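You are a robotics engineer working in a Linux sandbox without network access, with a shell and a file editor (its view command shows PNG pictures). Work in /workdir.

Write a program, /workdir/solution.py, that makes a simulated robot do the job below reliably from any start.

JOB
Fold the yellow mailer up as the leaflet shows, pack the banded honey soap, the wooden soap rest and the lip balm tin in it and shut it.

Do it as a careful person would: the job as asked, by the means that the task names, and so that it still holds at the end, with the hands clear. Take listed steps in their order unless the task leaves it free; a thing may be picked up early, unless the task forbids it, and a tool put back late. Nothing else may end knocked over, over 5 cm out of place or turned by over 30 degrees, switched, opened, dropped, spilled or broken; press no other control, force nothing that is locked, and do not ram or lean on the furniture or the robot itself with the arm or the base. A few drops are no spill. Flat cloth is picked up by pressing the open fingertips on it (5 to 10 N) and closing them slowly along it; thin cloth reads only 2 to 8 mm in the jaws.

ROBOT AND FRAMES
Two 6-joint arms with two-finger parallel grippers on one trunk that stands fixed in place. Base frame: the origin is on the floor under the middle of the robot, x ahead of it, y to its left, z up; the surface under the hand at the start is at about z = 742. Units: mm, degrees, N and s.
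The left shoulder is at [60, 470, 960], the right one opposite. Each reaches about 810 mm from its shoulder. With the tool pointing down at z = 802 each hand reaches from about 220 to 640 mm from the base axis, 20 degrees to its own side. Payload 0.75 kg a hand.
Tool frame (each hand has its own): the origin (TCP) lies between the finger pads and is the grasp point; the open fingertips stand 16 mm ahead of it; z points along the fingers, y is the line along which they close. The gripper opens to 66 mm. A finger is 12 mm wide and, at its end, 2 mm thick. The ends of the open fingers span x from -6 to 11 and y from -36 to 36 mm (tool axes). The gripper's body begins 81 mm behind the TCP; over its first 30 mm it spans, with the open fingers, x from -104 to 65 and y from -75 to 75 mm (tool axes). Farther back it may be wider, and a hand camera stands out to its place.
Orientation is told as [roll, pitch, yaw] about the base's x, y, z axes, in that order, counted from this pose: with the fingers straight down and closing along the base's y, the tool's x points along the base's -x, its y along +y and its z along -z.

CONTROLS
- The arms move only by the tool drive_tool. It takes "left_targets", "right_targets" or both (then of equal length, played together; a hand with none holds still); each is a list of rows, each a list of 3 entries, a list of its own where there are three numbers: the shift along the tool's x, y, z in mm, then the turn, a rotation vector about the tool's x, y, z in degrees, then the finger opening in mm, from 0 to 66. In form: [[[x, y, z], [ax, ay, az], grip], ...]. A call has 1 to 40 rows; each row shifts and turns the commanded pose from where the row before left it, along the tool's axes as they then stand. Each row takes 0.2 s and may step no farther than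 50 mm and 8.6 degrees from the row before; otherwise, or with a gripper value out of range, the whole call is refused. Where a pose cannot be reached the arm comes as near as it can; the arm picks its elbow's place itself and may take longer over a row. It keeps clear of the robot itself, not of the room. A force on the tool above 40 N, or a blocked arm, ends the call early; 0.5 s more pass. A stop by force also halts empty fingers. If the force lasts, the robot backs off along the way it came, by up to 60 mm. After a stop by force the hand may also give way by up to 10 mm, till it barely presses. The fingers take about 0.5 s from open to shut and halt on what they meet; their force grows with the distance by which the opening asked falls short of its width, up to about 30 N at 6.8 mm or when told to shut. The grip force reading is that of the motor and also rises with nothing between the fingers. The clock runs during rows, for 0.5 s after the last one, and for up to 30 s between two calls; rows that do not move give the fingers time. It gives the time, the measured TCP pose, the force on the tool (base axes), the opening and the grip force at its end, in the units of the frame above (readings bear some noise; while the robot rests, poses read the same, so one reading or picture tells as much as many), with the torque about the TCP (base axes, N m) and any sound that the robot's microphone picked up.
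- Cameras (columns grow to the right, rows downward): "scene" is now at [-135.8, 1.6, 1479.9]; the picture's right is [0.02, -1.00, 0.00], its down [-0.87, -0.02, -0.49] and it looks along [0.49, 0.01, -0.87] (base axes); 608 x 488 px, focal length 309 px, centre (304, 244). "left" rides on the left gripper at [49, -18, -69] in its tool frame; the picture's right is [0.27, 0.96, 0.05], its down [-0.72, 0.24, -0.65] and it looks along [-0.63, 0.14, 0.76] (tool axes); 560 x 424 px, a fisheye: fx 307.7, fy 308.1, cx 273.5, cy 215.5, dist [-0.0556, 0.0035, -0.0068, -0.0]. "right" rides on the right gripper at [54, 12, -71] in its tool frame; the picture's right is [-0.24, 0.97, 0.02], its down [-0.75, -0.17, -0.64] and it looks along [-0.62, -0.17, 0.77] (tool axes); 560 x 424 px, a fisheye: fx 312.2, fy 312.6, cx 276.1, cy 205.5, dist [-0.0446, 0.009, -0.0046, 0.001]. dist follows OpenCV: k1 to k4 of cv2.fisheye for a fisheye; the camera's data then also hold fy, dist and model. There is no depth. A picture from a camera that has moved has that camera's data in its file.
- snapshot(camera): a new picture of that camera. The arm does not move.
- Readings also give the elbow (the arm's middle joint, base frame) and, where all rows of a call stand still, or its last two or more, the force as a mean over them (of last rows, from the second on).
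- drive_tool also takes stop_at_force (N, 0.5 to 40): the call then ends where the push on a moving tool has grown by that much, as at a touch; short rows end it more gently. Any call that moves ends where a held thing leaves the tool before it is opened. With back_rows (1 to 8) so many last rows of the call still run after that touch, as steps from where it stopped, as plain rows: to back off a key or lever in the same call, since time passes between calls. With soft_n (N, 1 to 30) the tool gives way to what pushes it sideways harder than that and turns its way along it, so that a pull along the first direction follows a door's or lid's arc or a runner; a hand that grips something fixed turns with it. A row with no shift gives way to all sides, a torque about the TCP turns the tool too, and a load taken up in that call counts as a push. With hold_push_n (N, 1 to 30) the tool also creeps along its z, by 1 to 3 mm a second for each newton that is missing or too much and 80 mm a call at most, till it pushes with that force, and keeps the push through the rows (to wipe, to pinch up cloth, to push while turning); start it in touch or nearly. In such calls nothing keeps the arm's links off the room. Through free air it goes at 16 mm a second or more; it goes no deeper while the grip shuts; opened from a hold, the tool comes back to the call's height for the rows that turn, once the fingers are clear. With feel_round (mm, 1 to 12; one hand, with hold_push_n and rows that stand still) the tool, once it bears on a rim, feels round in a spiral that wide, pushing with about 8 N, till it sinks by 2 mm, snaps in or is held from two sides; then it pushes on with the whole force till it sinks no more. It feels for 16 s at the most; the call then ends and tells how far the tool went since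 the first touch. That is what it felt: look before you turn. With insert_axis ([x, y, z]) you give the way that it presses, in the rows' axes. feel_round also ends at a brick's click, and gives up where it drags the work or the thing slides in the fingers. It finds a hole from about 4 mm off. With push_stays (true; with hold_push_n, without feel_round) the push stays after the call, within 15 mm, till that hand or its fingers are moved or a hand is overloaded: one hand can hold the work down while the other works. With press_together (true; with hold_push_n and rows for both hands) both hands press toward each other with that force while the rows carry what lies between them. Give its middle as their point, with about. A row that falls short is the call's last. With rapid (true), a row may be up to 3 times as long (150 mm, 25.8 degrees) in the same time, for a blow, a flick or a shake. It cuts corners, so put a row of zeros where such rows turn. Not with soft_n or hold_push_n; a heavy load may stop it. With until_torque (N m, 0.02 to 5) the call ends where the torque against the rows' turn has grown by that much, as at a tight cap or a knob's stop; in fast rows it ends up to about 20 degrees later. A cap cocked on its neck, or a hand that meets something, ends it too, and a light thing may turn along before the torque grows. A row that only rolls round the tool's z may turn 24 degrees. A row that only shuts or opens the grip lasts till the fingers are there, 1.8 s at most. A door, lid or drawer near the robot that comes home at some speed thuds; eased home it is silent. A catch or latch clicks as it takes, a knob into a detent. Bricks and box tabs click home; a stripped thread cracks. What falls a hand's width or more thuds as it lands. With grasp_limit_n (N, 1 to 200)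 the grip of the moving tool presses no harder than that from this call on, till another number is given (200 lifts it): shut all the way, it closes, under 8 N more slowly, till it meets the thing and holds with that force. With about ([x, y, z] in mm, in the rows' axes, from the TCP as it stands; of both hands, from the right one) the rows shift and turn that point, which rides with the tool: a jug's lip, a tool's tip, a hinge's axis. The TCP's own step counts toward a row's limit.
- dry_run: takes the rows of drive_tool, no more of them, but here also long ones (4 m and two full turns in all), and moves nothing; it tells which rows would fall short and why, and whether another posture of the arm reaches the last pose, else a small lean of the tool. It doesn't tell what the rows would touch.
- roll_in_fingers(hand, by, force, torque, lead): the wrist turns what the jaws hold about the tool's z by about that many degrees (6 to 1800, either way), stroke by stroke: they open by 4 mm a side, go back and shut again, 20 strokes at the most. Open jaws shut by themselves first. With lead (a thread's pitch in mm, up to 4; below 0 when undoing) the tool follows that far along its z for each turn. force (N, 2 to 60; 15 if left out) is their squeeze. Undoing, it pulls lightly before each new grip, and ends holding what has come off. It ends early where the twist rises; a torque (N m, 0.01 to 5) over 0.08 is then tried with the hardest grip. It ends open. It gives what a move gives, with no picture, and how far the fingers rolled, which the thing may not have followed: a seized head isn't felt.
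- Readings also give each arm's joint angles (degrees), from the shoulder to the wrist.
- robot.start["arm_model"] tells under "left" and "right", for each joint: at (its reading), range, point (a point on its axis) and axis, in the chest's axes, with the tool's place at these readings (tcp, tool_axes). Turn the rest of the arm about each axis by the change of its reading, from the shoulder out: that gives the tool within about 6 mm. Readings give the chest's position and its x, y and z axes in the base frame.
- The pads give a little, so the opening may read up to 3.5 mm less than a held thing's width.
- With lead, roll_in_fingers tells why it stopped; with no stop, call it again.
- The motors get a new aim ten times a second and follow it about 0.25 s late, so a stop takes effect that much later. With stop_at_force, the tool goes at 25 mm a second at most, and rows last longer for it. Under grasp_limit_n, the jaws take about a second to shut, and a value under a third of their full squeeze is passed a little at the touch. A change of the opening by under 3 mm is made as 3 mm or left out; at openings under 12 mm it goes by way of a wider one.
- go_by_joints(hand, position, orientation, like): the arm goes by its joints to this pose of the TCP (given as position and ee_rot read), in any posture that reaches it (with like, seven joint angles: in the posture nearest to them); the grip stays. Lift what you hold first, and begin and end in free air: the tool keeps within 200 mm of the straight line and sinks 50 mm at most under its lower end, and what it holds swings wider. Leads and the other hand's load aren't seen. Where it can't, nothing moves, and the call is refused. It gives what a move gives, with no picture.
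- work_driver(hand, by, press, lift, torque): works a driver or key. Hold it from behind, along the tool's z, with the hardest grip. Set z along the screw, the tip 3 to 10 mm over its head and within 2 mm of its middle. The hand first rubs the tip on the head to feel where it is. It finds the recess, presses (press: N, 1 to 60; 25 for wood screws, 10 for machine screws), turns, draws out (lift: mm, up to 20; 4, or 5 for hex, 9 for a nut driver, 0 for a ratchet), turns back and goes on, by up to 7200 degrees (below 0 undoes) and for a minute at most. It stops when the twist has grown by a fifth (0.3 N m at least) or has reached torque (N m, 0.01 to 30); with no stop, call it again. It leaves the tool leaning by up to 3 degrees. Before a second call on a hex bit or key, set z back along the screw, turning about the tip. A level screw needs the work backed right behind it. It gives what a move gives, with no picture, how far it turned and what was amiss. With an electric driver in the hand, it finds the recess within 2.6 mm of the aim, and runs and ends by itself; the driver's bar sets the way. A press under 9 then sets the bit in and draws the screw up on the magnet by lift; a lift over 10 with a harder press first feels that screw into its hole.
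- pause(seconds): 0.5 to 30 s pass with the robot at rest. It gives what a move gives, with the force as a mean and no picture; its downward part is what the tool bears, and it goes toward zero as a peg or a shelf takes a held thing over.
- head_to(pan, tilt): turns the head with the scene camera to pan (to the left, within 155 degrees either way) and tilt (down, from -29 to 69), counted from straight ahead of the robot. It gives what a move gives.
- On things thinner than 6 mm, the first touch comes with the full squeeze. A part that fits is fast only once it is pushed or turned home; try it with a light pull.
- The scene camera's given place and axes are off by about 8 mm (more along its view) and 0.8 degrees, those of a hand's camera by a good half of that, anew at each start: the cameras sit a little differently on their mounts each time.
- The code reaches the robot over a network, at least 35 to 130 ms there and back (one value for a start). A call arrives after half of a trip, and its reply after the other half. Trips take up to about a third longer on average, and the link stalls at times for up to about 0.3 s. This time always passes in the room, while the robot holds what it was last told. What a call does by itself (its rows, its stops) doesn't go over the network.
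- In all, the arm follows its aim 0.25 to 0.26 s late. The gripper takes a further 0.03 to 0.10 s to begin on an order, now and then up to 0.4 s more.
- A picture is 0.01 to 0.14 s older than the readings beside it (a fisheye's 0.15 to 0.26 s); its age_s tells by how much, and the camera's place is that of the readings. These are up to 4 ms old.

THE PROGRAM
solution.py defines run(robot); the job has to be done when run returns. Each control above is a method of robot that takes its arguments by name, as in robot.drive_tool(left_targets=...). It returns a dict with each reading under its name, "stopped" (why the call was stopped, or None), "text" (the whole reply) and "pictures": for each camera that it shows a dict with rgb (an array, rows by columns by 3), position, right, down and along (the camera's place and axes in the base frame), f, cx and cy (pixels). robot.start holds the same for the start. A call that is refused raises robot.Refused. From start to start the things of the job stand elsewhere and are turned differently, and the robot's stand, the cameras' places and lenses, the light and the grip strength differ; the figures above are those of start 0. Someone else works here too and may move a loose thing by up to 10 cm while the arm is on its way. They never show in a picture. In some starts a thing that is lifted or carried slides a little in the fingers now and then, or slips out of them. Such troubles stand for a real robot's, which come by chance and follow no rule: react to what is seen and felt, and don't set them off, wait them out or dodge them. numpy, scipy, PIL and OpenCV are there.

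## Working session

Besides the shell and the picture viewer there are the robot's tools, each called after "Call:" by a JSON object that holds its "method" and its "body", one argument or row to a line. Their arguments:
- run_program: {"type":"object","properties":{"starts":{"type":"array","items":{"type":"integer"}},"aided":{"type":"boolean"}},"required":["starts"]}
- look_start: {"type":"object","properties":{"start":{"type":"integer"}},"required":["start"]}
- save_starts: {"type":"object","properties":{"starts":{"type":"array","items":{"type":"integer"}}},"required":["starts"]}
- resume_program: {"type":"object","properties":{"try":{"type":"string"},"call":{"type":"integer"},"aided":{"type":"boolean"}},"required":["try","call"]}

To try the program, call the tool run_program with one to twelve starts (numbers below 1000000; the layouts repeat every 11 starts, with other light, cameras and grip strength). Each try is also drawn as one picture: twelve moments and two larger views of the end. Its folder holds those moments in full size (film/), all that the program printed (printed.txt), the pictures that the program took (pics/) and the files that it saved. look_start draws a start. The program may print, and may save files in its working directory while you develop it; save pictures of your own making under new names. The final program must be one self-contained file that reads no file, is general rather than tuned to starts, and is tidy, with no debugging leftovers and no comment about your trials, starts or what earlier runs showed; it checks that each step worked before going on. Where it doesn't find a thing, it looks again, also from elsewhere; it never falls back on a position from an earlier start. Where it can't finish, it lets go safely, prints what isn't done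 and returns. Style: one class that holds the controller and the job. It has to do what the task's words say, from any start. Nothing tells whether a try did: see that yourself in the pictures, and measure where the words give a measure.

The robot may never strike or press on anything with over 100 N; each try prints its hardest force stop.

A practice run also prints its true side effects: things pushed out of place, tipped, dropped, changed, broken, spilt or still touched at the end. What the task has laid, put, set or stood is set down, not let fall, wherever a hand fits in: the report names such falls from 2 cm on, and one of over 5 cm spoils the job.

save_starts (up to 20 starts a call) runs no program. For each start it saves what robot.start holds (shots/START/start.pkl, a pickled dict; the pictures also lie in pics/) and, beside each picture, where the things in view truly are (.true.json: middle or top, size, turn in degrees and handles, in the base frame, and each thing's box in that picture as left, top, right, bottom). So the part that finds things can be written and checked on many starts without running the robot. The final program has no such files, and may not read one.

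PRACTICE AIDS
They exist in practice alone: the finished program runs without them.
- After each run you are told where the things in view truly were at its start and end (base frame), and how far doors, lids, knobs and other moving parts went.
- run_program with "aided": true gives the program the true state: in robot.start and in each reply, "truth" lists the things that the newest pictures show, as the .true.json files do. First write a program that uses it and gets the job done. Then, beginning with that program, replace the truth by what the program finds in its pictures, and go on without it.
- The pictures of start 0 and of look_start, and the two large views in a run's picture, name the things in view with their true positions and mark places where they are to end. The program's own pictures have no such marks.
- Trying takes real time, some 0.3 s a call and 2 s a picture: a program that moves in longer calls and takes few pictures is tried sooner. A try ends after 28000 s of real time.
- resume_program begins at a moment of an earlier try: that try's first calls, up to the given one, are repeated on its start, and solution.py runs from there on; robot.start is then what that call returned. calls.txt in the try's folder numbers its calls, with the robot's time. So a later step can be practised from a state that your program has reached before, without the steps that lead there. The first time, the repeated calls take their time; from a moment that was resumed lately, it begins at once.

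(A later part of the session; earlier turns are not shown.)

```bash
cd /workdir && cat src/h_sides.py && cat src/k_job.py
```

```text
    # ------------------------------------------------------------------ side walls

    def raise_side(self, hand):
        """Raises an outer side wall. The other hand tips the mailer up by its front wall to let the fingers under the edge."""
        c = self.cut(self.size)
        b, radius, holder = c["b"], c["h"] + c["top"] + c["inner"], OTHER[hand]

        def finger(v, z, force=0.0):
            u, inward, spin = (np.interp(z, (0, 100), ends) for ends in ((-15, -10), (36, 24), (0, 30)))
            return self.at(hand, (u, v, z), (0, inward, spin), grip=0, push=(0, -force, 0))
        self.hold_front_wall(holder, 80)
        self.locate(hand)
        self.move(hand, finger(b + radius + 12, 100), finger(b + radius + 12, 20), free=True)
        self.move_both({holder: [dict(tip=self.aimed(holder)[0] + 28 * UP)], hand: [finger(b + radius + 10, 4)]}, step=6)
        self.move(hand, finger(b + radius - 6, 4, 1.5), step=4)
        self.move_both({holder: [self.on_front_wall(holder, 88, step=4), dict(push=-7 * UP)],
                        hand: [finger(b + radius - 8, 12, 1.5)]}, step=2)
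        self.move(hand, *[finger(b + radius * cos(t) - 3, radius * sin(t) - 18, max(2 - t / 30, 0)) for t in (20, 30, 45, 60, 75)],
                  finger(b - 8, radius - 30), step=8)
        self.move(holder, self.on_front_wall(holder, 88, push=-5 * UP, wait=2), step=3)
        self.move(hand, finger(b + 40, radius - 30), finger(b + 110, radius - 35), finger(b + 130, radius + 20), step=12)
        self.unhand(holder)

    def astride(self, hand, grip, height, **more):
        """A station with the outer finger on the outside of the upright side wall."""
        return self.at(hand, (-6, self.size[0] / 2 + 2, height), (10, grip / 12 - 1, -180), -grip / 2, grip=grip, **more)

    def roll_side(self, hand):
        """Rolls the inner half of a raised side wall over the ears. Ends with the double wall in the jaws."""
        c = self.cut(self.size)
        b, h, radius = c["b"], c["h"], c["inner"] - 14

        def outside(v, z, **more):
            return self.at(hand, (-6, b + v, z), (10, 5, -180), 33, grip=66, **more)

        def finger(outer, inner):
            return outside(h * cos(outer) + radius * cos(inner) + 3 * sin(inner),
                           h * sin(outer) + radius * sin(inner) + 3 - 2 * cos(inner))
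        slopes, spans = np.cumsum([self.folds[hand + part] for part in SIDE_CREASES]), np.array([h, c["top"], c["inner"]])
        end, height = max(zip(np.cumsum(spans * cos(slopes)), np.cumsum(spans * sin(slopes))))
        under = max(0.8 * height - 4, 8)
        self.move(hand, outside(end + 22, 125), outside(end + 22, under, step=15), free=True)
        if self.miss(hand)[2] > 5:
            raise Hindered("the fingers came down on the side wall")
        self.move(hand, outside(0.8 * end, under + 4), finger(45, 70), finger(62, 100), finger(72, 130), finger(80, 160), step=8)
        self.move(hand, finger(85, 180), finger(87, 197), step=5)
        if self.miss(hand)[2] > 7:
            self.move(hand, finger(85, 170), finger(70, 120), step=6)
            raise Hindered("the inner wall caught on the way down")
        # Held close under its top for a while, the wall creases flat there; otherwise it keeps its tabs up out of their slots.
        self.move(hand, self.astride(hand, 44, h - 20), self.astride(hand, 32, h - 15), self.astride(hand, 21, h - 16, wait=25), step=4)
        self.move(hand, self.astride(hand, 36, 13), step=4)

    def lock_side(self, hand):
        """Squeezes the double wall shut at its foot, then eases the grip and strokes down till the tabs click into their slots."""
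        wanted = self.clicks + 2
        self.move(hand, *[self.astride(hand, grip, 14, wait=2) for grip in (24, 16, 10)], step=4)
        for force in (15, 15, 19, 23, 26):
            self.move(hand, self.astride(hand, 10, 14 + 0.4 * force, step=4), dict(grip=6.5, wait=4), dict(push=-force * UP, wait=5),
                      dict(grip=9.7, wait=6))
            if self.clicks >= wanted:
                return self.move(hand, self.astride(hand, 10, 16, step=4))
        # A wall that is not locked springs open, and would wedge itself in jaws that are only half open.
        self.move(hand, dict(push=-6 * UP), dict(grip=20, wait=3), dict(push=0 * UP, grip=66, wait=5),
                  dict(tip=self.aimed(hand)[0] + 75 * UP, step=15))

    def press_wall_top(self, hand):
        """Presses the inner edge of a side wall's top, so that the tabs go right home."""
        def top(above, **more):
            return self.at(hand, (-12, self.size[0] / 2 - 7, self.size[2] + CARD + above), (14, -5, -100), **more)
        self.move(hand, top(40), top(12, grip=0, step=10, wait=2), free=True)
        self.move(hand, top(0, step=4), dict(push=-10 * UP, wait=5))
        self.let_go(hand, rise=40)

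    def draw_back_wall(self, hand):
        """Takes a back ear and turns it down onto the base, which sets the back wall upright."""
        a = self.size[1] / 2

        def on(t, **more):
            point = (a - 30 * sin(t) + 28 * cos(t), self.size[0] / 2 - 3, 30 * cos(t) + 28 * sin(t) + CARD / 2)
            return self.at(hand, point, (t - 66, 0, -180), **more)
        now = self.folds["back wall"]
        above = on(now, grip=44)
        self.move(hand, dict(above, tip=above["tip"] + 70 * UP), on(now, step=15), free=True)
        self.move(hand, dict(grip=0, wait=2), on(90, push=-5 * UP, wait=1), step=3)

    # ------------------------------------------------------------------ the job

    def step(self, what, act, done, check_first=False):
        """Does a step, again if need be, till it is seen to be done."""
        if check_first and self.persist(what, done):
            return
        for _ in range(TRIES):
            try:
                act()
                self.aside(*HANDS)
            except Hindered as trouble:
                self.recover(what, trouble)
            if self.persist(what, done):
                return
            print(f"Not right yet after {what}.")
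        raise Unfinished(what + " did not work")

    def persist(self, what, act):
        """Gives what act gives, beginning again where it is hindered."""
        for _ in range(TRIES):
            try:
                return act()
            except Hindered as trouble:
                self.recover(what, trouble)
        raise Unfinished(what + " did not work")

    def recover(self, what, trouble):
        print(f"While {what}: {trouble}.")
        self.let_go_safely()

    def let_go_safely(self):
        for hand in filter(self.holding, HANDS):
            with suppress(Hindered):
                self.move(hand, dict(tip=np.r_[self.tip(hand)[0][:2], self.origin[2] + 3]), step=4, stop_at_force=12)
            self.move(hand, dict(grip=66, wait=3))
        self.back_off()
        self.aside(*HANDS)

    def fold(self, act, crease, least, expected):
        """Folds a crease till it rests at the least angle or more. expected tells how the creases it moves should come to rest."""
        def done():
            self.folds.update(expected)
            self.locate(*HANDS, worked=tuple(expected))
            if self.folds[crease] >= next(enough, least - 6) and self.agreed > 0.5:
                return True
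            if not self.packed:
                self.make_room()
                self.aside(*HANDS)
            return False
        enough = iter((least, least - 2, least - 4))
        self.step("folding the " + crease, act, done)

    def feel_table(self):
        self.overview()
        self.touch_blank()
        self.let_go(*HANDS)

    def draw_into_place(self):
        def done():
            self.aside(*HANDS)
            self.locate(*HANDS)
            return max(*np.abs(self.origin[:2] - self.home), 2.8 * abs(self.yaw)) < next(near_enough, 14)
        near_enough = iter((8, 7, 8, 11))
        self.step("drawing the blank into place", self.drag_blank, done, check_first=True)

    def lay_out(self):
        """Measures the blank and draws it to where both arms can work on it."""
        self.persist("feeling for the table", self.feel_table)
        self.persist("measuring the blank", self.survey)
        self.home = np.array([272 + self.size[1] / 2 + self.size[2], 0.0])
        self.make_room()
        self.draw_into_place()
        self.persist("measuring the blank", self.survey)
        self.draw_into_place()
        self.home[0] = 380

    def back_wall(self):
        self.fold(self.raise_back, "back wall", 40, {"back wall": 58, "front wall": 58})
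        self.loose = {"front wall", "back wall"}

    def front_wall(self):
        ears = [hand + " front ear" for hand in HANDS]
        self.fold(self.raise_front, "front wall", 83.5, {"front wall": 85, **dict.fromkeys(ears, -30)})
        self.folds.update(dict.fromkeys(ears, min(self.folds[ear] for ear in ears)))

    def back_ear(self, hand):
        def act():
            self.hold(OTHER[hand], self.size[1] / 2 - 27, 42, (0, 12, 90), 14, via=(-25, 0, 100))
            self.locate(hand)
            self.fold_back_ear(hand)
            self.let_go(OTHER[hand])
        self.fold(act, hand + " back ear", 75, {hand + " back ear": 92})
        self.folds[hand + " back ear"] = 92

    def front_ear(self, hand):
        def act():
            self.hold_front_wall(OTHER[hand], 75)
            self.locate(hand)
            self.fold_front_ear(hand)
            self.unhand(OTHER[hand])
        self.fold(act, hand + " front ear", 75, {hand + " front ear": 92})
        self.folds[hand + " front ear"] = 92

    def outer_wall(self, hand):
        self.fold(partial(self.raise_side, hand), hand + " outer wall", 30, {hand + " outer wall": 45, "front wall": 88})
        self.loose |= {hand + " outer wall", hand + " wall top"}

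    def inner_wall(self, hand):
        holder, creases = OTHER[hand], [hand + part for part in SIDE_CREASES]

        def hold():
            if holder + " outer wall" not in self.loose:
                return self.hold_front_wall(holder, 88)
            if not 85 <= self.folds["front wall"] <= 91:
                self.hold_front_wall(holder, 90 if self.folds["front wall"] < 85 else 86)
                self.unhand(holder)
                self.aside(holder)
                self.locate(*HANDS, worked=["front wall"])
            self.draw_back_wall(holder)
            self.folds["back wall"] = 90

        def act():
            nonlocal rolled
            if not rolled:
                hold()
                self.locate(hand)
                self.roll_side(hand)
                rolled = True
                self.lock_side(hand)
                self.unhand(*HANDS)
                self.aside(*HANDS)
            if not stands():
                raise Unfinished(f"the {hand} side wall sprang open again")
            self.press_wall_top(hand)

        def stands():
            self.loose -= set(creases)
            self.folds.update(dict.fromkeys(creases, 90))
            self.locate(*HANDS, worked=creases[:1])
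            return self.folds[creases[0]] > 72

        def done():
            if stands() and self.clicks >= clicks + 2:
                self.folds[creases[0]] = 90
                return True
            if not rolled:
                self.loose |= set(creases[:2])
                self.folds.update(dict.fromkeys(creases[1:], 0))
                self.locate(*HANDS, worked=creases[1:])
            return False
        clicks, rolled = self.clicks, False
        self.step(f"locking the {hand} side wall", act, done)

    def contents(self, name):
        self.loose = {"lid"}
        self.folds.update({"front wall": 90, "back wall": 90})
        before = self.persist("looking into the mailer", self.interior)[1]
        self.step("packing the " + name, partial(self.pack, name), partial(self.lies_inside, name, before))

    def wing(self, hand):
        def act():
            self.hold_lid(OTHER[hand])
            self.locate(hand)
            self.fold_wing(hand)
            self.unhand(OTHER[hand])
        self.fold(act, hand + " lid wing", 90, {hand + " lid wing": 98})

    def tuck_flap(self):
        def act():
            self.hold_side("right")
            self.locate("left")
            self.bend_tuck("left")
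            self.let_go("right", rise=30, out=50)
        self.fold(act, "tuck flap", 30, {"tuck flap": 52})

    def lid(self):
        def act():
            if self.folds["lid"] < 70:
                self.hold_side("right")
                self.locate("left")
                self.tuck_in("left")
            else:
                above = self.on_lid("left", 70, 0)
                self.move("left", dict(above, tip=above["tip"] + 50 * UP), free=True)
            self.press_lid("left")

        def done():
            self.move_both({hand: [self.lookout(hand, 45), dict(wait=10)] for hand in HANDS}, step=20, free=True)
            self.folds.update({"lid": 90, "tuck flap": 90})
            self.locate(*HANDS, worked=["lid"])
            shut = self.folds["lid"] > 78 and self.agreed > 0.5 and not any(map(self.gapes, HANDS))
            self.aside(*HANDS)
            if not shut:
                self.locate(*HANDS, worked=["tuck flap", "lid", "tuck flap"])
            return shut
        self.step("shutting the lid", act, done)

    def stages(self):
        """The job in the leaflet's order."""
        yield "lay the blank out", self.lay_out
        yield "raise the back wall", self.back_wall
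        yield "raise the front wall", self.front_wall
        for hand in HANDS[::-1]:
            yield f"fold in the {hand} back ear", partial(self.back_ear, hand)
            yield f"fold in the {hand} front ear", partial(self.front_ear, hand)
        for hand in HANDS[::-1]:
            yield f"raise the {hand} side", partial(self.outer_wall, hand)
        for hand in HANDS:
            yield f"lock the {hand} side", partial(self.inner_wall, hand)
        for name in THINGS:
            yield f"pack the {name}", partial(self.contents, name)
        for hand in HANDS:
            yield f"fold the {hand} wing", partial(self.wing, hand)
        yield "fold the tuck flap", self.tuck_flap
        yield "shut the lid", self.lid

    def run(self):
        stages = list(self.stages())
        try:
            while stages:
                stages[0][1]()
                del stages[0]
        except (Unfinished, self.robot.Refused) as trouble:
            with suppress(Unfinished, self.robot.Refused):
                self.let_go_safely()
            print(f"Stopped: {trouble}. Not done: {', '.join(what for what, _ in stages)}.")


def run(robot):
    MailerJob(robot).run()
```

```bash
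cd /workdir; cat src/e13.py 2>/dev/null || cat e13.py; cat build.py; cat chk.py; ls runs | tail -20
```

```text
def experiment(J):
    J.locate(*HANDS);J.folds['front wall']=max(J.folds['front wall'],85)
    for what,act in list(J.stages())[1:][8:10]:
        print('>>',J.nstep,what);act();J.nstep+=1;J.mark(str(J.nstep))
    print('DONE')
import sys,glob,pickle,base64,zlib
s=''.join(open(f).read() for f in sorted(glob.glob('src/*.py')))
if len(sys.argv)>1:
    st=None
    if len(sys.argv)>2:
        st=pickle.load(open(f'runs/{sys.argv[2]}/state.pkl','rb'))[sys.argv[3]];print('resume',sys.argv[2],'call',st['ncalls'])
    s+='\n\nimport pickle,base64,zlib\nSTATE=pickle.loads(zlib.decompress(base64.b64decode(%r)))\n'%base64.b64encode(zlib.compress(pickle.dumps(st)))
    s+=open('hull.py').read()+open('devbase.py').read()+open(sys.argv[1]).read()
open('solution.py','w').write(s)
compile(s,'solution.py','exec')
import sys,glob
from PIL import Image,ImageDraw
R=sorted(d for a in sys.argv[1:] for d in glob.glob(f'runs/{a}*'))
n=6;rows=(len(R)+n-1)//n
W=Image.new('RGB',(280*min(n,len(R)),440*rows))
for k,d in enumerate(R):
    sc=sorted(glob.glob(d+'/pics/*_scene.png'))
    extra=open(d+'/printed.txt').read().count('after shutting the lid')
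    for r,f in enumerate((sc[max(-3-3*extra,-len(sc))],sc[-1])): W.paste(Image.open(f).convert('RGB').crop((250,185,390,295)).resize((280,220),Image.LANCZOS),(280*(k%n),440*(k//n)+220*r))
    ImageDraw.Draw(W).text((280*(k%n)+3,440*(k//n)+3),d[5:],fill=(255,0,0))
W.save('view/m.png')
096_start165
096_start166
096_start167
096_start168
096_start169
096_start170
096_start171
097_start162
098_start162
099_start162
100_start162
101_start162
102_start162
103_start162
104_start162
105_start162
106_start162
107_start162
108_start162
109_start162
```

```bash
cd /workdir && cat runs/109_start162/printed.txt | cut -c1-260 | tail -50; echo; cat runs/107_start162/printed.txt | cut -c1-260 | tail -60; cat devbase.py; ls e1*.py; cat e15.py e14.py 2>/dev/null
```

```text
321 loc a0.85 388,-3,1 fw84 bw63 low46 lwt1 row44 rwt3
325 loc a0.71 389,-6,1 fw84 bw90 low44 lwt3 row44 rwt4 VERR fw84/88
  !! 329 drive_tool ['stopped in row 10 (left hand): the held thing left the tool']
== mark rolled call 332 t 711.6
rolled [88.5, 91.3, 60.2, 89.8, 89.4] 88.0 91.0 36.7 0.6 [-7. 81.  9.]
  !! 333 drive_tool ['stopped in row 8 (left hand): the held thing left the tool']
  !! 335 drive_tool ['stopped in row 4 (left hand): the held thing left the tool']
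  !! 337 drive_tool ['stopped in row 1 (left hand): the held thing left the tool']
  !! 338 drive_tool ['stopped in row 1 (left hand): the held thing left the tool']
  !! 339 drive_tool ['stopped in row 1 (left hand): the held thing left the tool']
first [90.0, 69.9, 110.2, 89.5, 89.5] 88.0 91.0 8.9 9.2 [-9. 96. 10.]
6.5 [89.9, 72.6, 107.6, 89.5, 89.5] 88.0 91.0 8.6 14.1 [-10.  97.   9.]
9.7 [89.9, 73.6, 106.5, 89.5, 89.5] 88.0 91.0 9.9 0.9 [-9. 98.  9.]
0 [90.0, 73.5, 106.8, 89.5, 89.5] 88.0 91.0 8.4 24.3 [-9. 98.  9.]
8.6 [89.8, 75.5, 104.8, 89.5, 89.5] 88.0 91.0 8.7 14.3 [-8. 98.  9.]
3 [89.8, 75.5, 104.8, 89.5, 89.5] 88.0 91.0 8.6 13.9 [-8. 98.  9.]
9.2 [89.8, 76.0, 104.3, 89.5, 89.5] 88.0 91.0 9.7 0.4 [-8. 98.  9.]
0 [90.0, 75.8, 104.5, 89.5, 89.5] 88.0 91.0 8.4 24.5 [-8. 98.  9.]
10.2 [89.7, 76.2, 103.5, 89.5, 89.5] 88.0 91.0 10.4 0.4 [-8. 98.  9.]
.                                                                                                                                                                                                                                                                   

321 loc a0.85 388,-3,1 fw84 bw63 low46 lwt1 row44 rwt3
>> 8 lock the left side
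323 back_wall: R[ 26 -96  31] m[ 1 -2  2] F[2 3 3] g2:24 <fp0/rbe -1,fm0/rbe 0> BW90.8 bw=91 fw=88 lbe=91 lfe=94 low=45 rbe=88 rfe=92 row=44
325 loc a0.72 388,-5,0 fw85 bw90 low44 lwt3 row46 rwt1
327 roll_side: L[  1 110  72] m[7 6 2] F[-3  6  4] g65:0 <fp0/liw -0> box[ 6 -7  0] y-0 t0 BW90.9 liw=13 llw=-4 low=90 lwt=32 rbe=91
328 roll_side: L[ 4 96 51] m[10  1  5] F[0 3 7] g66:0 <fp-0/liw 0> box[ 6 -7  0] y-0 t0 BW90.9 liw=44 llw=-1 lwt=68
  !! 329 drive_tool ['stopped in row 10 (left hand): the held thing left the tool']
331 roll_side: L[-4 89 39] m[ 2  1 -1] F[ 3 -5  2] g19:2 <fp-0/liw 1,fm-0/lfe 3,fm0/low -1,fm18/lwt 0> BW90.9 lbe=89 lfe=90 liw=55 low=89 lwt=98
332 roll_side: L[-6 81 10] m[ 0  0 -3] F[-1  1  2] g36:0 <fp-0/liw 1,fm-0/lfe 2,fm-0/low -0> BW90.9 
  !! 333 drive_tool ['stopped in row 11 (left hand): the held thing left the tool']
335 lock_side: L[-8 96 10] m[-2  2 -4] F[ 2 -4 -2] g10:2 <fp0/liw 0,fm0/lfe 2,fm-0/low -1,fm45/lwt 2> box[-2  4  0] y-0 t0 liw=109 lwt=69 rbe=88
336 lock_side: L[-15 100   8] m[ -9   6 -12] F[ 2 -3  0] g11:2 <fp-0/liw 1,fm-0/low 0> box[-6  7  0] y-0 t0 
337 lock_side: L[-15 101   9] m[ -9   7 -11] F[ 2 -4  1] g11:2 <fp0/liw 1,fm0/low 0> box[-7  8  1] y-0 t0 row=41
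338 lock_side: L[-18 103   5] m[-12   9 -16] F[ 0 -4  3] g11:2 <fp-0/base 2,fp-0/liw 1,fm-0/base 3,fm0/low 1> box[-9  9  0] y-0 t0 row=40
339 lock_side: L[-20 104   4] m[-14  10 -19] F[ 2 -5  5] g11:3 <fp0/base 0,fp3/liw 0,fm0/base 2,fm0/low 1> box[-10  10   0] y-0 t0 
340 lock_side: L[-20 104   4] m[-14  10 -20] F[ 1 -5  9] g10:2 <fp0/base 0,fp3/liw 1,fm0/base 1,fm3/lfe 3,fm0/low -0,fm51/lwt 2> box[-10  11   0] y-0 t0 
341 lock_side: L[-7 97 91] m[-1  3 -8] F[ 0  0 -3] g66:0 <> box[-9 10  1] y-0 t0 liw=107
346 loc a0.90 384,-0,-1 fw85 bw91 low89 row40 rwt1 VERR lwt90/70
348 _wall_top: L[-10  90  61] m[2 0 2] F[-3  2 23] g0:17 <fp-0/lwt 0,fp-0/liw 1,fm-0/low 3,fm0/lwt 0,fm0/liw 0> bw=82
353 loc a0.89 384,0,-1 fw85 bw82 low89 row40 rwt1 VERR lwt90/70
Not right yet after locking the left side wall.
RETRY locking the left side wall
356 loc a0.88 384,0,-1 fw85 bw82 low89 row40 rwt2 VERR lwt90/70
358 _wall_top: L[-12  90  61] m[0 0 2] F[-2  2 23] g0:18 <fp0/lwt 1,fp0/liw 1,fm-0/low 3,fm0/lwt 0,fm0/liw 0> 
363 loc a0.90 383,2,-1 fw85 bw82 low89 row40 rwt1 VERR lwt90/70
Not right yet after locking the left side wall.
RETRY locking the left side wall
366 loc a0.89 384,2,-1 fw86 bw82 low89 row40 rwt1 VERR lwt90/70
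368 _wall_top: L[-10  91  61] m[2 1 2] F[-3  2 22] g0:19 <fp0/lwt -0,fp0/liw -0,fm-0/low 3,fm-0/lwt -0,fm-0/liw -0> lbe=91
373 loc a0.90 384,3,-1 fw86 bw82 low89 row40 rwt2 VERR lwt90/70
Not right yet after locking the left side wall.
RETRY locking the left side wall
376 loc a0.90 384,3,-1 fw86 bw82 low89 row40 rwt2 VERR lwt90/70
378 _wall_top: L[-11  90  61] m[1 0 2] F[-3  2 20] g0:18 <fp-0/lwt 0,fp-0/liw 1,fm0/low 3,fm-0/lwt 0,fm0/liw 0> 
383 loc a0.89 383,2,-1 fw86 bw81 low88 row40 rwt1 VERR lwt90/70
Not right yet after locking the left side wall.
RETRY locking the left side wall
EXC Unfinished('dev stop') [('inner_wall', 'self.step(f"locking the {hand} side wall", act, do'), ('step', 'MailerJob.step(s,what,a,done,**k)'), ('step', 'act()'), ('a', "if n[0]>DEVTRIES: raise Unfinished('dev stop')")]
.                                                                                                                                                                                                                                                                   
import time,copy
np.set_printoptions(precision=1,suppress=True,linewidth=200)
DEVTRIES=4;STOP=[99];LOG=[];PICS=[];QUIET=['let_go','feel_card','park','aside','views_of_blank','unhand']
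class Spy:
    def __init__(s,robot): s.r=robot;s.start=robot.start;s.Refused=robot.Refused;s.n=STATE['ncalls'] if STATE else 0;s.T={};s.fresh=set();s.eat(robot.start)
    def eat(s,r):
        for t in r.get('truth') or []: n=t['name'].replace('yellow mailer ','');s.T[n]=t;s.fresh.add(n)
    def __getattr__(s,k):
        def f(**kw):
            r=getattr(s.r,k)(**kw);s.n+=1;s.eat(r)
            ex=[l for l in r['text'].replace('; the commanded pose is now the measured one','').split('\n') if not l.startswith(('left_','right_','time','chest','head','left joints','right joints','taken','stops so far'))]
            if ex and k!='dry_run': print('  !!',s.n,k,ex)
            return r
        return f
class Dev(MailerJob):
    def __init__(s,robot):
        spy=Spy(robot)
        if STATE:
            MailerJob.__init__(s,spy);s.__dict__.update({k:v for k,v in STATE.items() if k!='ncalls'});s.robot=spy
        else: MailerJob.__init__(s,spy)
        s.states={};s.views=[]
    def mark(s,name):
        s.states[name]=dict(copy.deepcopy({k:v for k,v in s.__dict__.items() if k not in('robot','states','views')}),ncalls=s.robot.n)
        s.states[name]['reading']={k:v for k,v in s.reading.items() if k not in('pictures','truth')}
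        pickle.dump(s.states,open('state.pkl','wb'));print('== mark',name,'call',s.robot.n,'t',s.reading['time'])
    def look(s,c):
        v=MailerJob.look(s,c)
        s.views.append(dict({k:x for k,x in v.items() if not(isinstance(x,np.ndarray) and x.ndim>=2 and x.size>999 and k!='rgb')},n=s.robot.n,truth=copy.deepcopy(s.robot.T),state={k:copy.deepcopy(x) for k,x in s.__dict__.items() if k in('origin','yaw','size','zero','mount','folds')}))
        return v
    def true_pose(s):
        m=s.robot.T['yellow mailer'];return np.array(m['centre']),m['yaw']+90
    def true_frame(s):
        c,y=s.true_pose()
        if not hasattr(s,'toff'): s.toff=(s.origin-c,s.yaw-y)
        return c+s.toff[0],y+s.toff[1]
    def true_folds(s): return {n:t['now'] for n,t in s.robot.T.items() if n in CREASES}
    def sync(s):
        o,s.yaw=s.true_frame();s.origin=np.r_[o[:2],s.origin[2]];s.folds.update(s.true_folds())
    def near(s,h):
        if not hasattr(s,'toff'): return ''
        keep=s.origin,s.yaw;s.origin,s.yaw=s.true_frame()
        r=near(s,h,*s.tip(h),s.reading[h+'_grip_width'],s.true_folds(),3);s.origin,s.yaw=keep;return r
    def je(s,h):
        q=s.read_joints(h);Jp=s.jacobian(h,q);R=s.forward(h,q)[1]
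        ax=np.array([to_rotvec(s.forward(h,q+d)[1]@R.T) for d in np.eye(6)])
        tau=Jp.T@np.array(s.reading[h+'_wrist_force'])/1000+ax@(np.array(s.reading[h+'_moment'])-np.cross(R@TIP/1000,s.reading[h+'_wrist_force']))
        print('      je',np.array2string(s.command[h]-q-s.sag[h],precision=2),'tau',np.array2string(-tau,precision=2))
    def note(s,tag): s.tr(tag,getattr(s,'last',HANDS))
    verbose=1;both=0
    def move_both(s,st,step=30.,free=False,**o):
        import sys
        f=sys._getframe(1)
        while f.f_code.co_name in('move',): f=f.f_back
        try: MailerJob.move_both(s,st,step,free,**o)
        except Hindered: s.tr('HINDERED '+f.f_code.co_name);print('   apart',apart(s,*[(*s.tip(h),s.grip[h]) for h in HANDS]));raise
        if Dev.verbose and (not free or Dev.verbose>1 or max(np.linalg.norm(s.miss(h)) for h in st)>7) and f.f_code.co_name not in QUIET: s.tr(f.f_code.co_name[-9:],HANDS if Dev.both else list(st))
    nstep=0
    def locate(s,*hands,worked=()):
        r=MailerJob.locate(s,*hands,worked=worked)
        for v in s.views[-1-len(hands):]: v.update(truth=copy.deepcopy(s.robot.T),toff=getattr(s,'toff',None),group=s.robot.n,step=s.nstep,worked=worked,loose=set(s.loose))
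        ab=lambda n:''.join(w[0] for w in n.split()) if n!='lid' else n
        o=f'{s.robot.n} loc a{s.agreed:.2f} {s.origin[0]:.0f},{s.origin[1]:.0f},{s.yaw:.0f} '+' '.join(f'{ab(n)}{s.folds[n]:.0f}' for n in CREASES if n in worked or n in s.loose)
        if hasattr(s,'toff'):
            c,y=s.true_frame();e=np.r_[(s.origin-c)[:2],2*(s.yaw-y)];tf=s.true_folds()
            x=(f' {e}' if np.abs(e).max()>3 else '')+''.join(f' {ab(n)}{s.folds[n]:.0f}/{tf[n]:.0f}' for n in tf if abs(s.folds[n]-tf[n])>(4 if n in CREASES[:3] else 18))
            if x: o+=' VERR'+x
        print(o);return r
    def survey(s):
        MailerJob.survey(s);s.__dict__.pop('toff',None)
        if s.robot.T: s.true_frame()
        print('SURVEY',s.origin,round(s.yaw),s.size,s.robot.T and s.toff[0])
    def adjust(s,v,m): r=MailerJob.adjust(s,v,m);print('adjust',len(v),round(r,2));return r
    def pinpoint(s,h,t):
        r=MailerJob.pinpoint(s,h,t);o=f"{s.robot.n} pin {r['name'][-4:]} {t['score']:.2f}>{r['score']:.2f} {r['place']} y{r['yaw']:.0f} w{r['size'][1]:.0f}"
        if hasattr(s,'toff'): u=true_thing(s,r['name']);o+=f" err{r['place']-u['place']} y{(r['yaw']-u['yaw']+90)%180-90:.0f} w{u['size'][1]}"
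        print(o);return r
    def step(s,what,act,done,**k):
        n=[0]
        def a():
            n[0]+=1
            if n[0]>1: print('RETRY',what)
            if n[0]>DEVTRIES: raise Unfinished('dev stop')
            try: act()
            except Hindered as e: print(s.robot.n,'HINDERED:',e);raise
        MailerJob.step(s,what,a,done,**k)
    def send(s,plans,**o):
        r=MailerJob.send(s,plans,**o);s.last=list(plans)
        for h in plans:
            LOG.append((h,s.command[h],s.aim[h],s.read_joints(h),s.reading[h+'_wrist_force'],s.reading[h+'_moment'],s.drag[h],s.push[h]))
            if np.abs(s.read_joints(h)-s.command[h])[3:].max()>8: print('  WRIST',s.robot.n,h,s.read_joints(h)[3:],s.command[h][3:])
        return r
    def dump(s): pickle.dump(s.views,open('views.pkl','wb'));pickle.dump(LOG,open('log.pkl','wb'))
    def tr(s,tag='',hands=HANDS):
        T=s.robot.T;ab=lambda n:''.join(w[0] for w in n.split()) if n!='lid' else n
        out=f'{s.robot.n} {tag}:'
        for h in hands:
            out+=f" {h[0].upper()}{s.in_mailer(s.tip(h)[0]).round().astype(int)} m{(s.miss(h)@turn(2,s.yaw)).round().astype(int)} F{(np.array(s.reading[h+'_wrist_force'])@turn(2,s.yaw)).round().astype(int)} g{s.reading[h+'_grip_width']:.0f}:{s.reading[h+'_finger_force']:.0f} <{s.near(h)}>"
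        m=T.get('yellow mailer')
        if m and hasattr(s,'toff'):
            o,y=s.true_frame();out+=' '
            if np.abs(s.in_mailer(o)).max()>1.6 or abs(y-s.yaw)>.9 or m['tilt']: out+=f"box{s.in_mailer(o).round().astype(int)} y{y-s.yaw:.0f} t{m['tilt']} "
        last=Dev.__dict__.get('lastf',{})
        ch={n:t['now'] for n,t in sorted(T.items()) if 'now' in t and abs(t['now']-last.get(n,0))>1.5};Dev.lastf={**last,**ch}
        if tag in('back_wall','roll_side','take_side'): out+=f"BW{T['back wall']['now']:.1f} "
        print(out+' '.join(f"{ab(n)}={x:.0f}" for n,x in ch.items()))
        s.robot.fresh=set()
def run(robot):
    J=Dev(robot)
    try: experiment(J)
    except Exception as e:
        import traceback;print('EXC',repr(e),[(f.name,f.line[:50]) for f in traceback.extract_tb(e.__traceback__)[1:]][-4:])
    finally: J.dump();print('.'+' '*2600)
def true_thing(J,n):
    t=J.robot.T[n];return dict(place=(np.array(t['centre'])+J.toff[0])[:2],yaw=t['yaw']+J.toff[1],size=t['size'],round='tin' in n)
def thing_tr(J):
    o,y=J.true_frame()
    for n in ('banded honey soap','wooden soap rest','lip balm tin'):
        t=J.robot.T.get(n)
        if t: print('  ',n[-4:],((np.array(t['centre'])+J.toff[0]-o)@turn(2,y)).round(),t['yaw']-round(y),t.get('tilt'),end='')
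    print()
e1.py
e10.py
e11.py
e12.py
e13.py
e14.py
def experiment(J):
    h='left';Dev.verbose=0;J.locate(*HANDS);J.draw_back_wall('right');J.folds['back wall']=90;J.locate(h);J.roll_side(h);J.mark('rolled')
    def p(t):
        F=J.true_folds();print(t,[F['left '+k] for k in('outer wall','wall top','inner wall','front ear','back ear')],F.get('front wall'),F['back wall'],J.reading['left_grip_width'],J.reading['left_finger_force'],J.in_mailer(J.tip(h)[0]).round())
    p('rolled')
    J.move(h,*[J.astride(h,g,14,wait=2) for g in (24,16,10)],step=4);p('first')
    c=J.clicks
    for g in (6.5,9.7,0,8.6,3,9.2,0,10.2):
        J.move(h,dict(grip=g,wait=15));p(g)
        if J.clicks>=c+2: break
```

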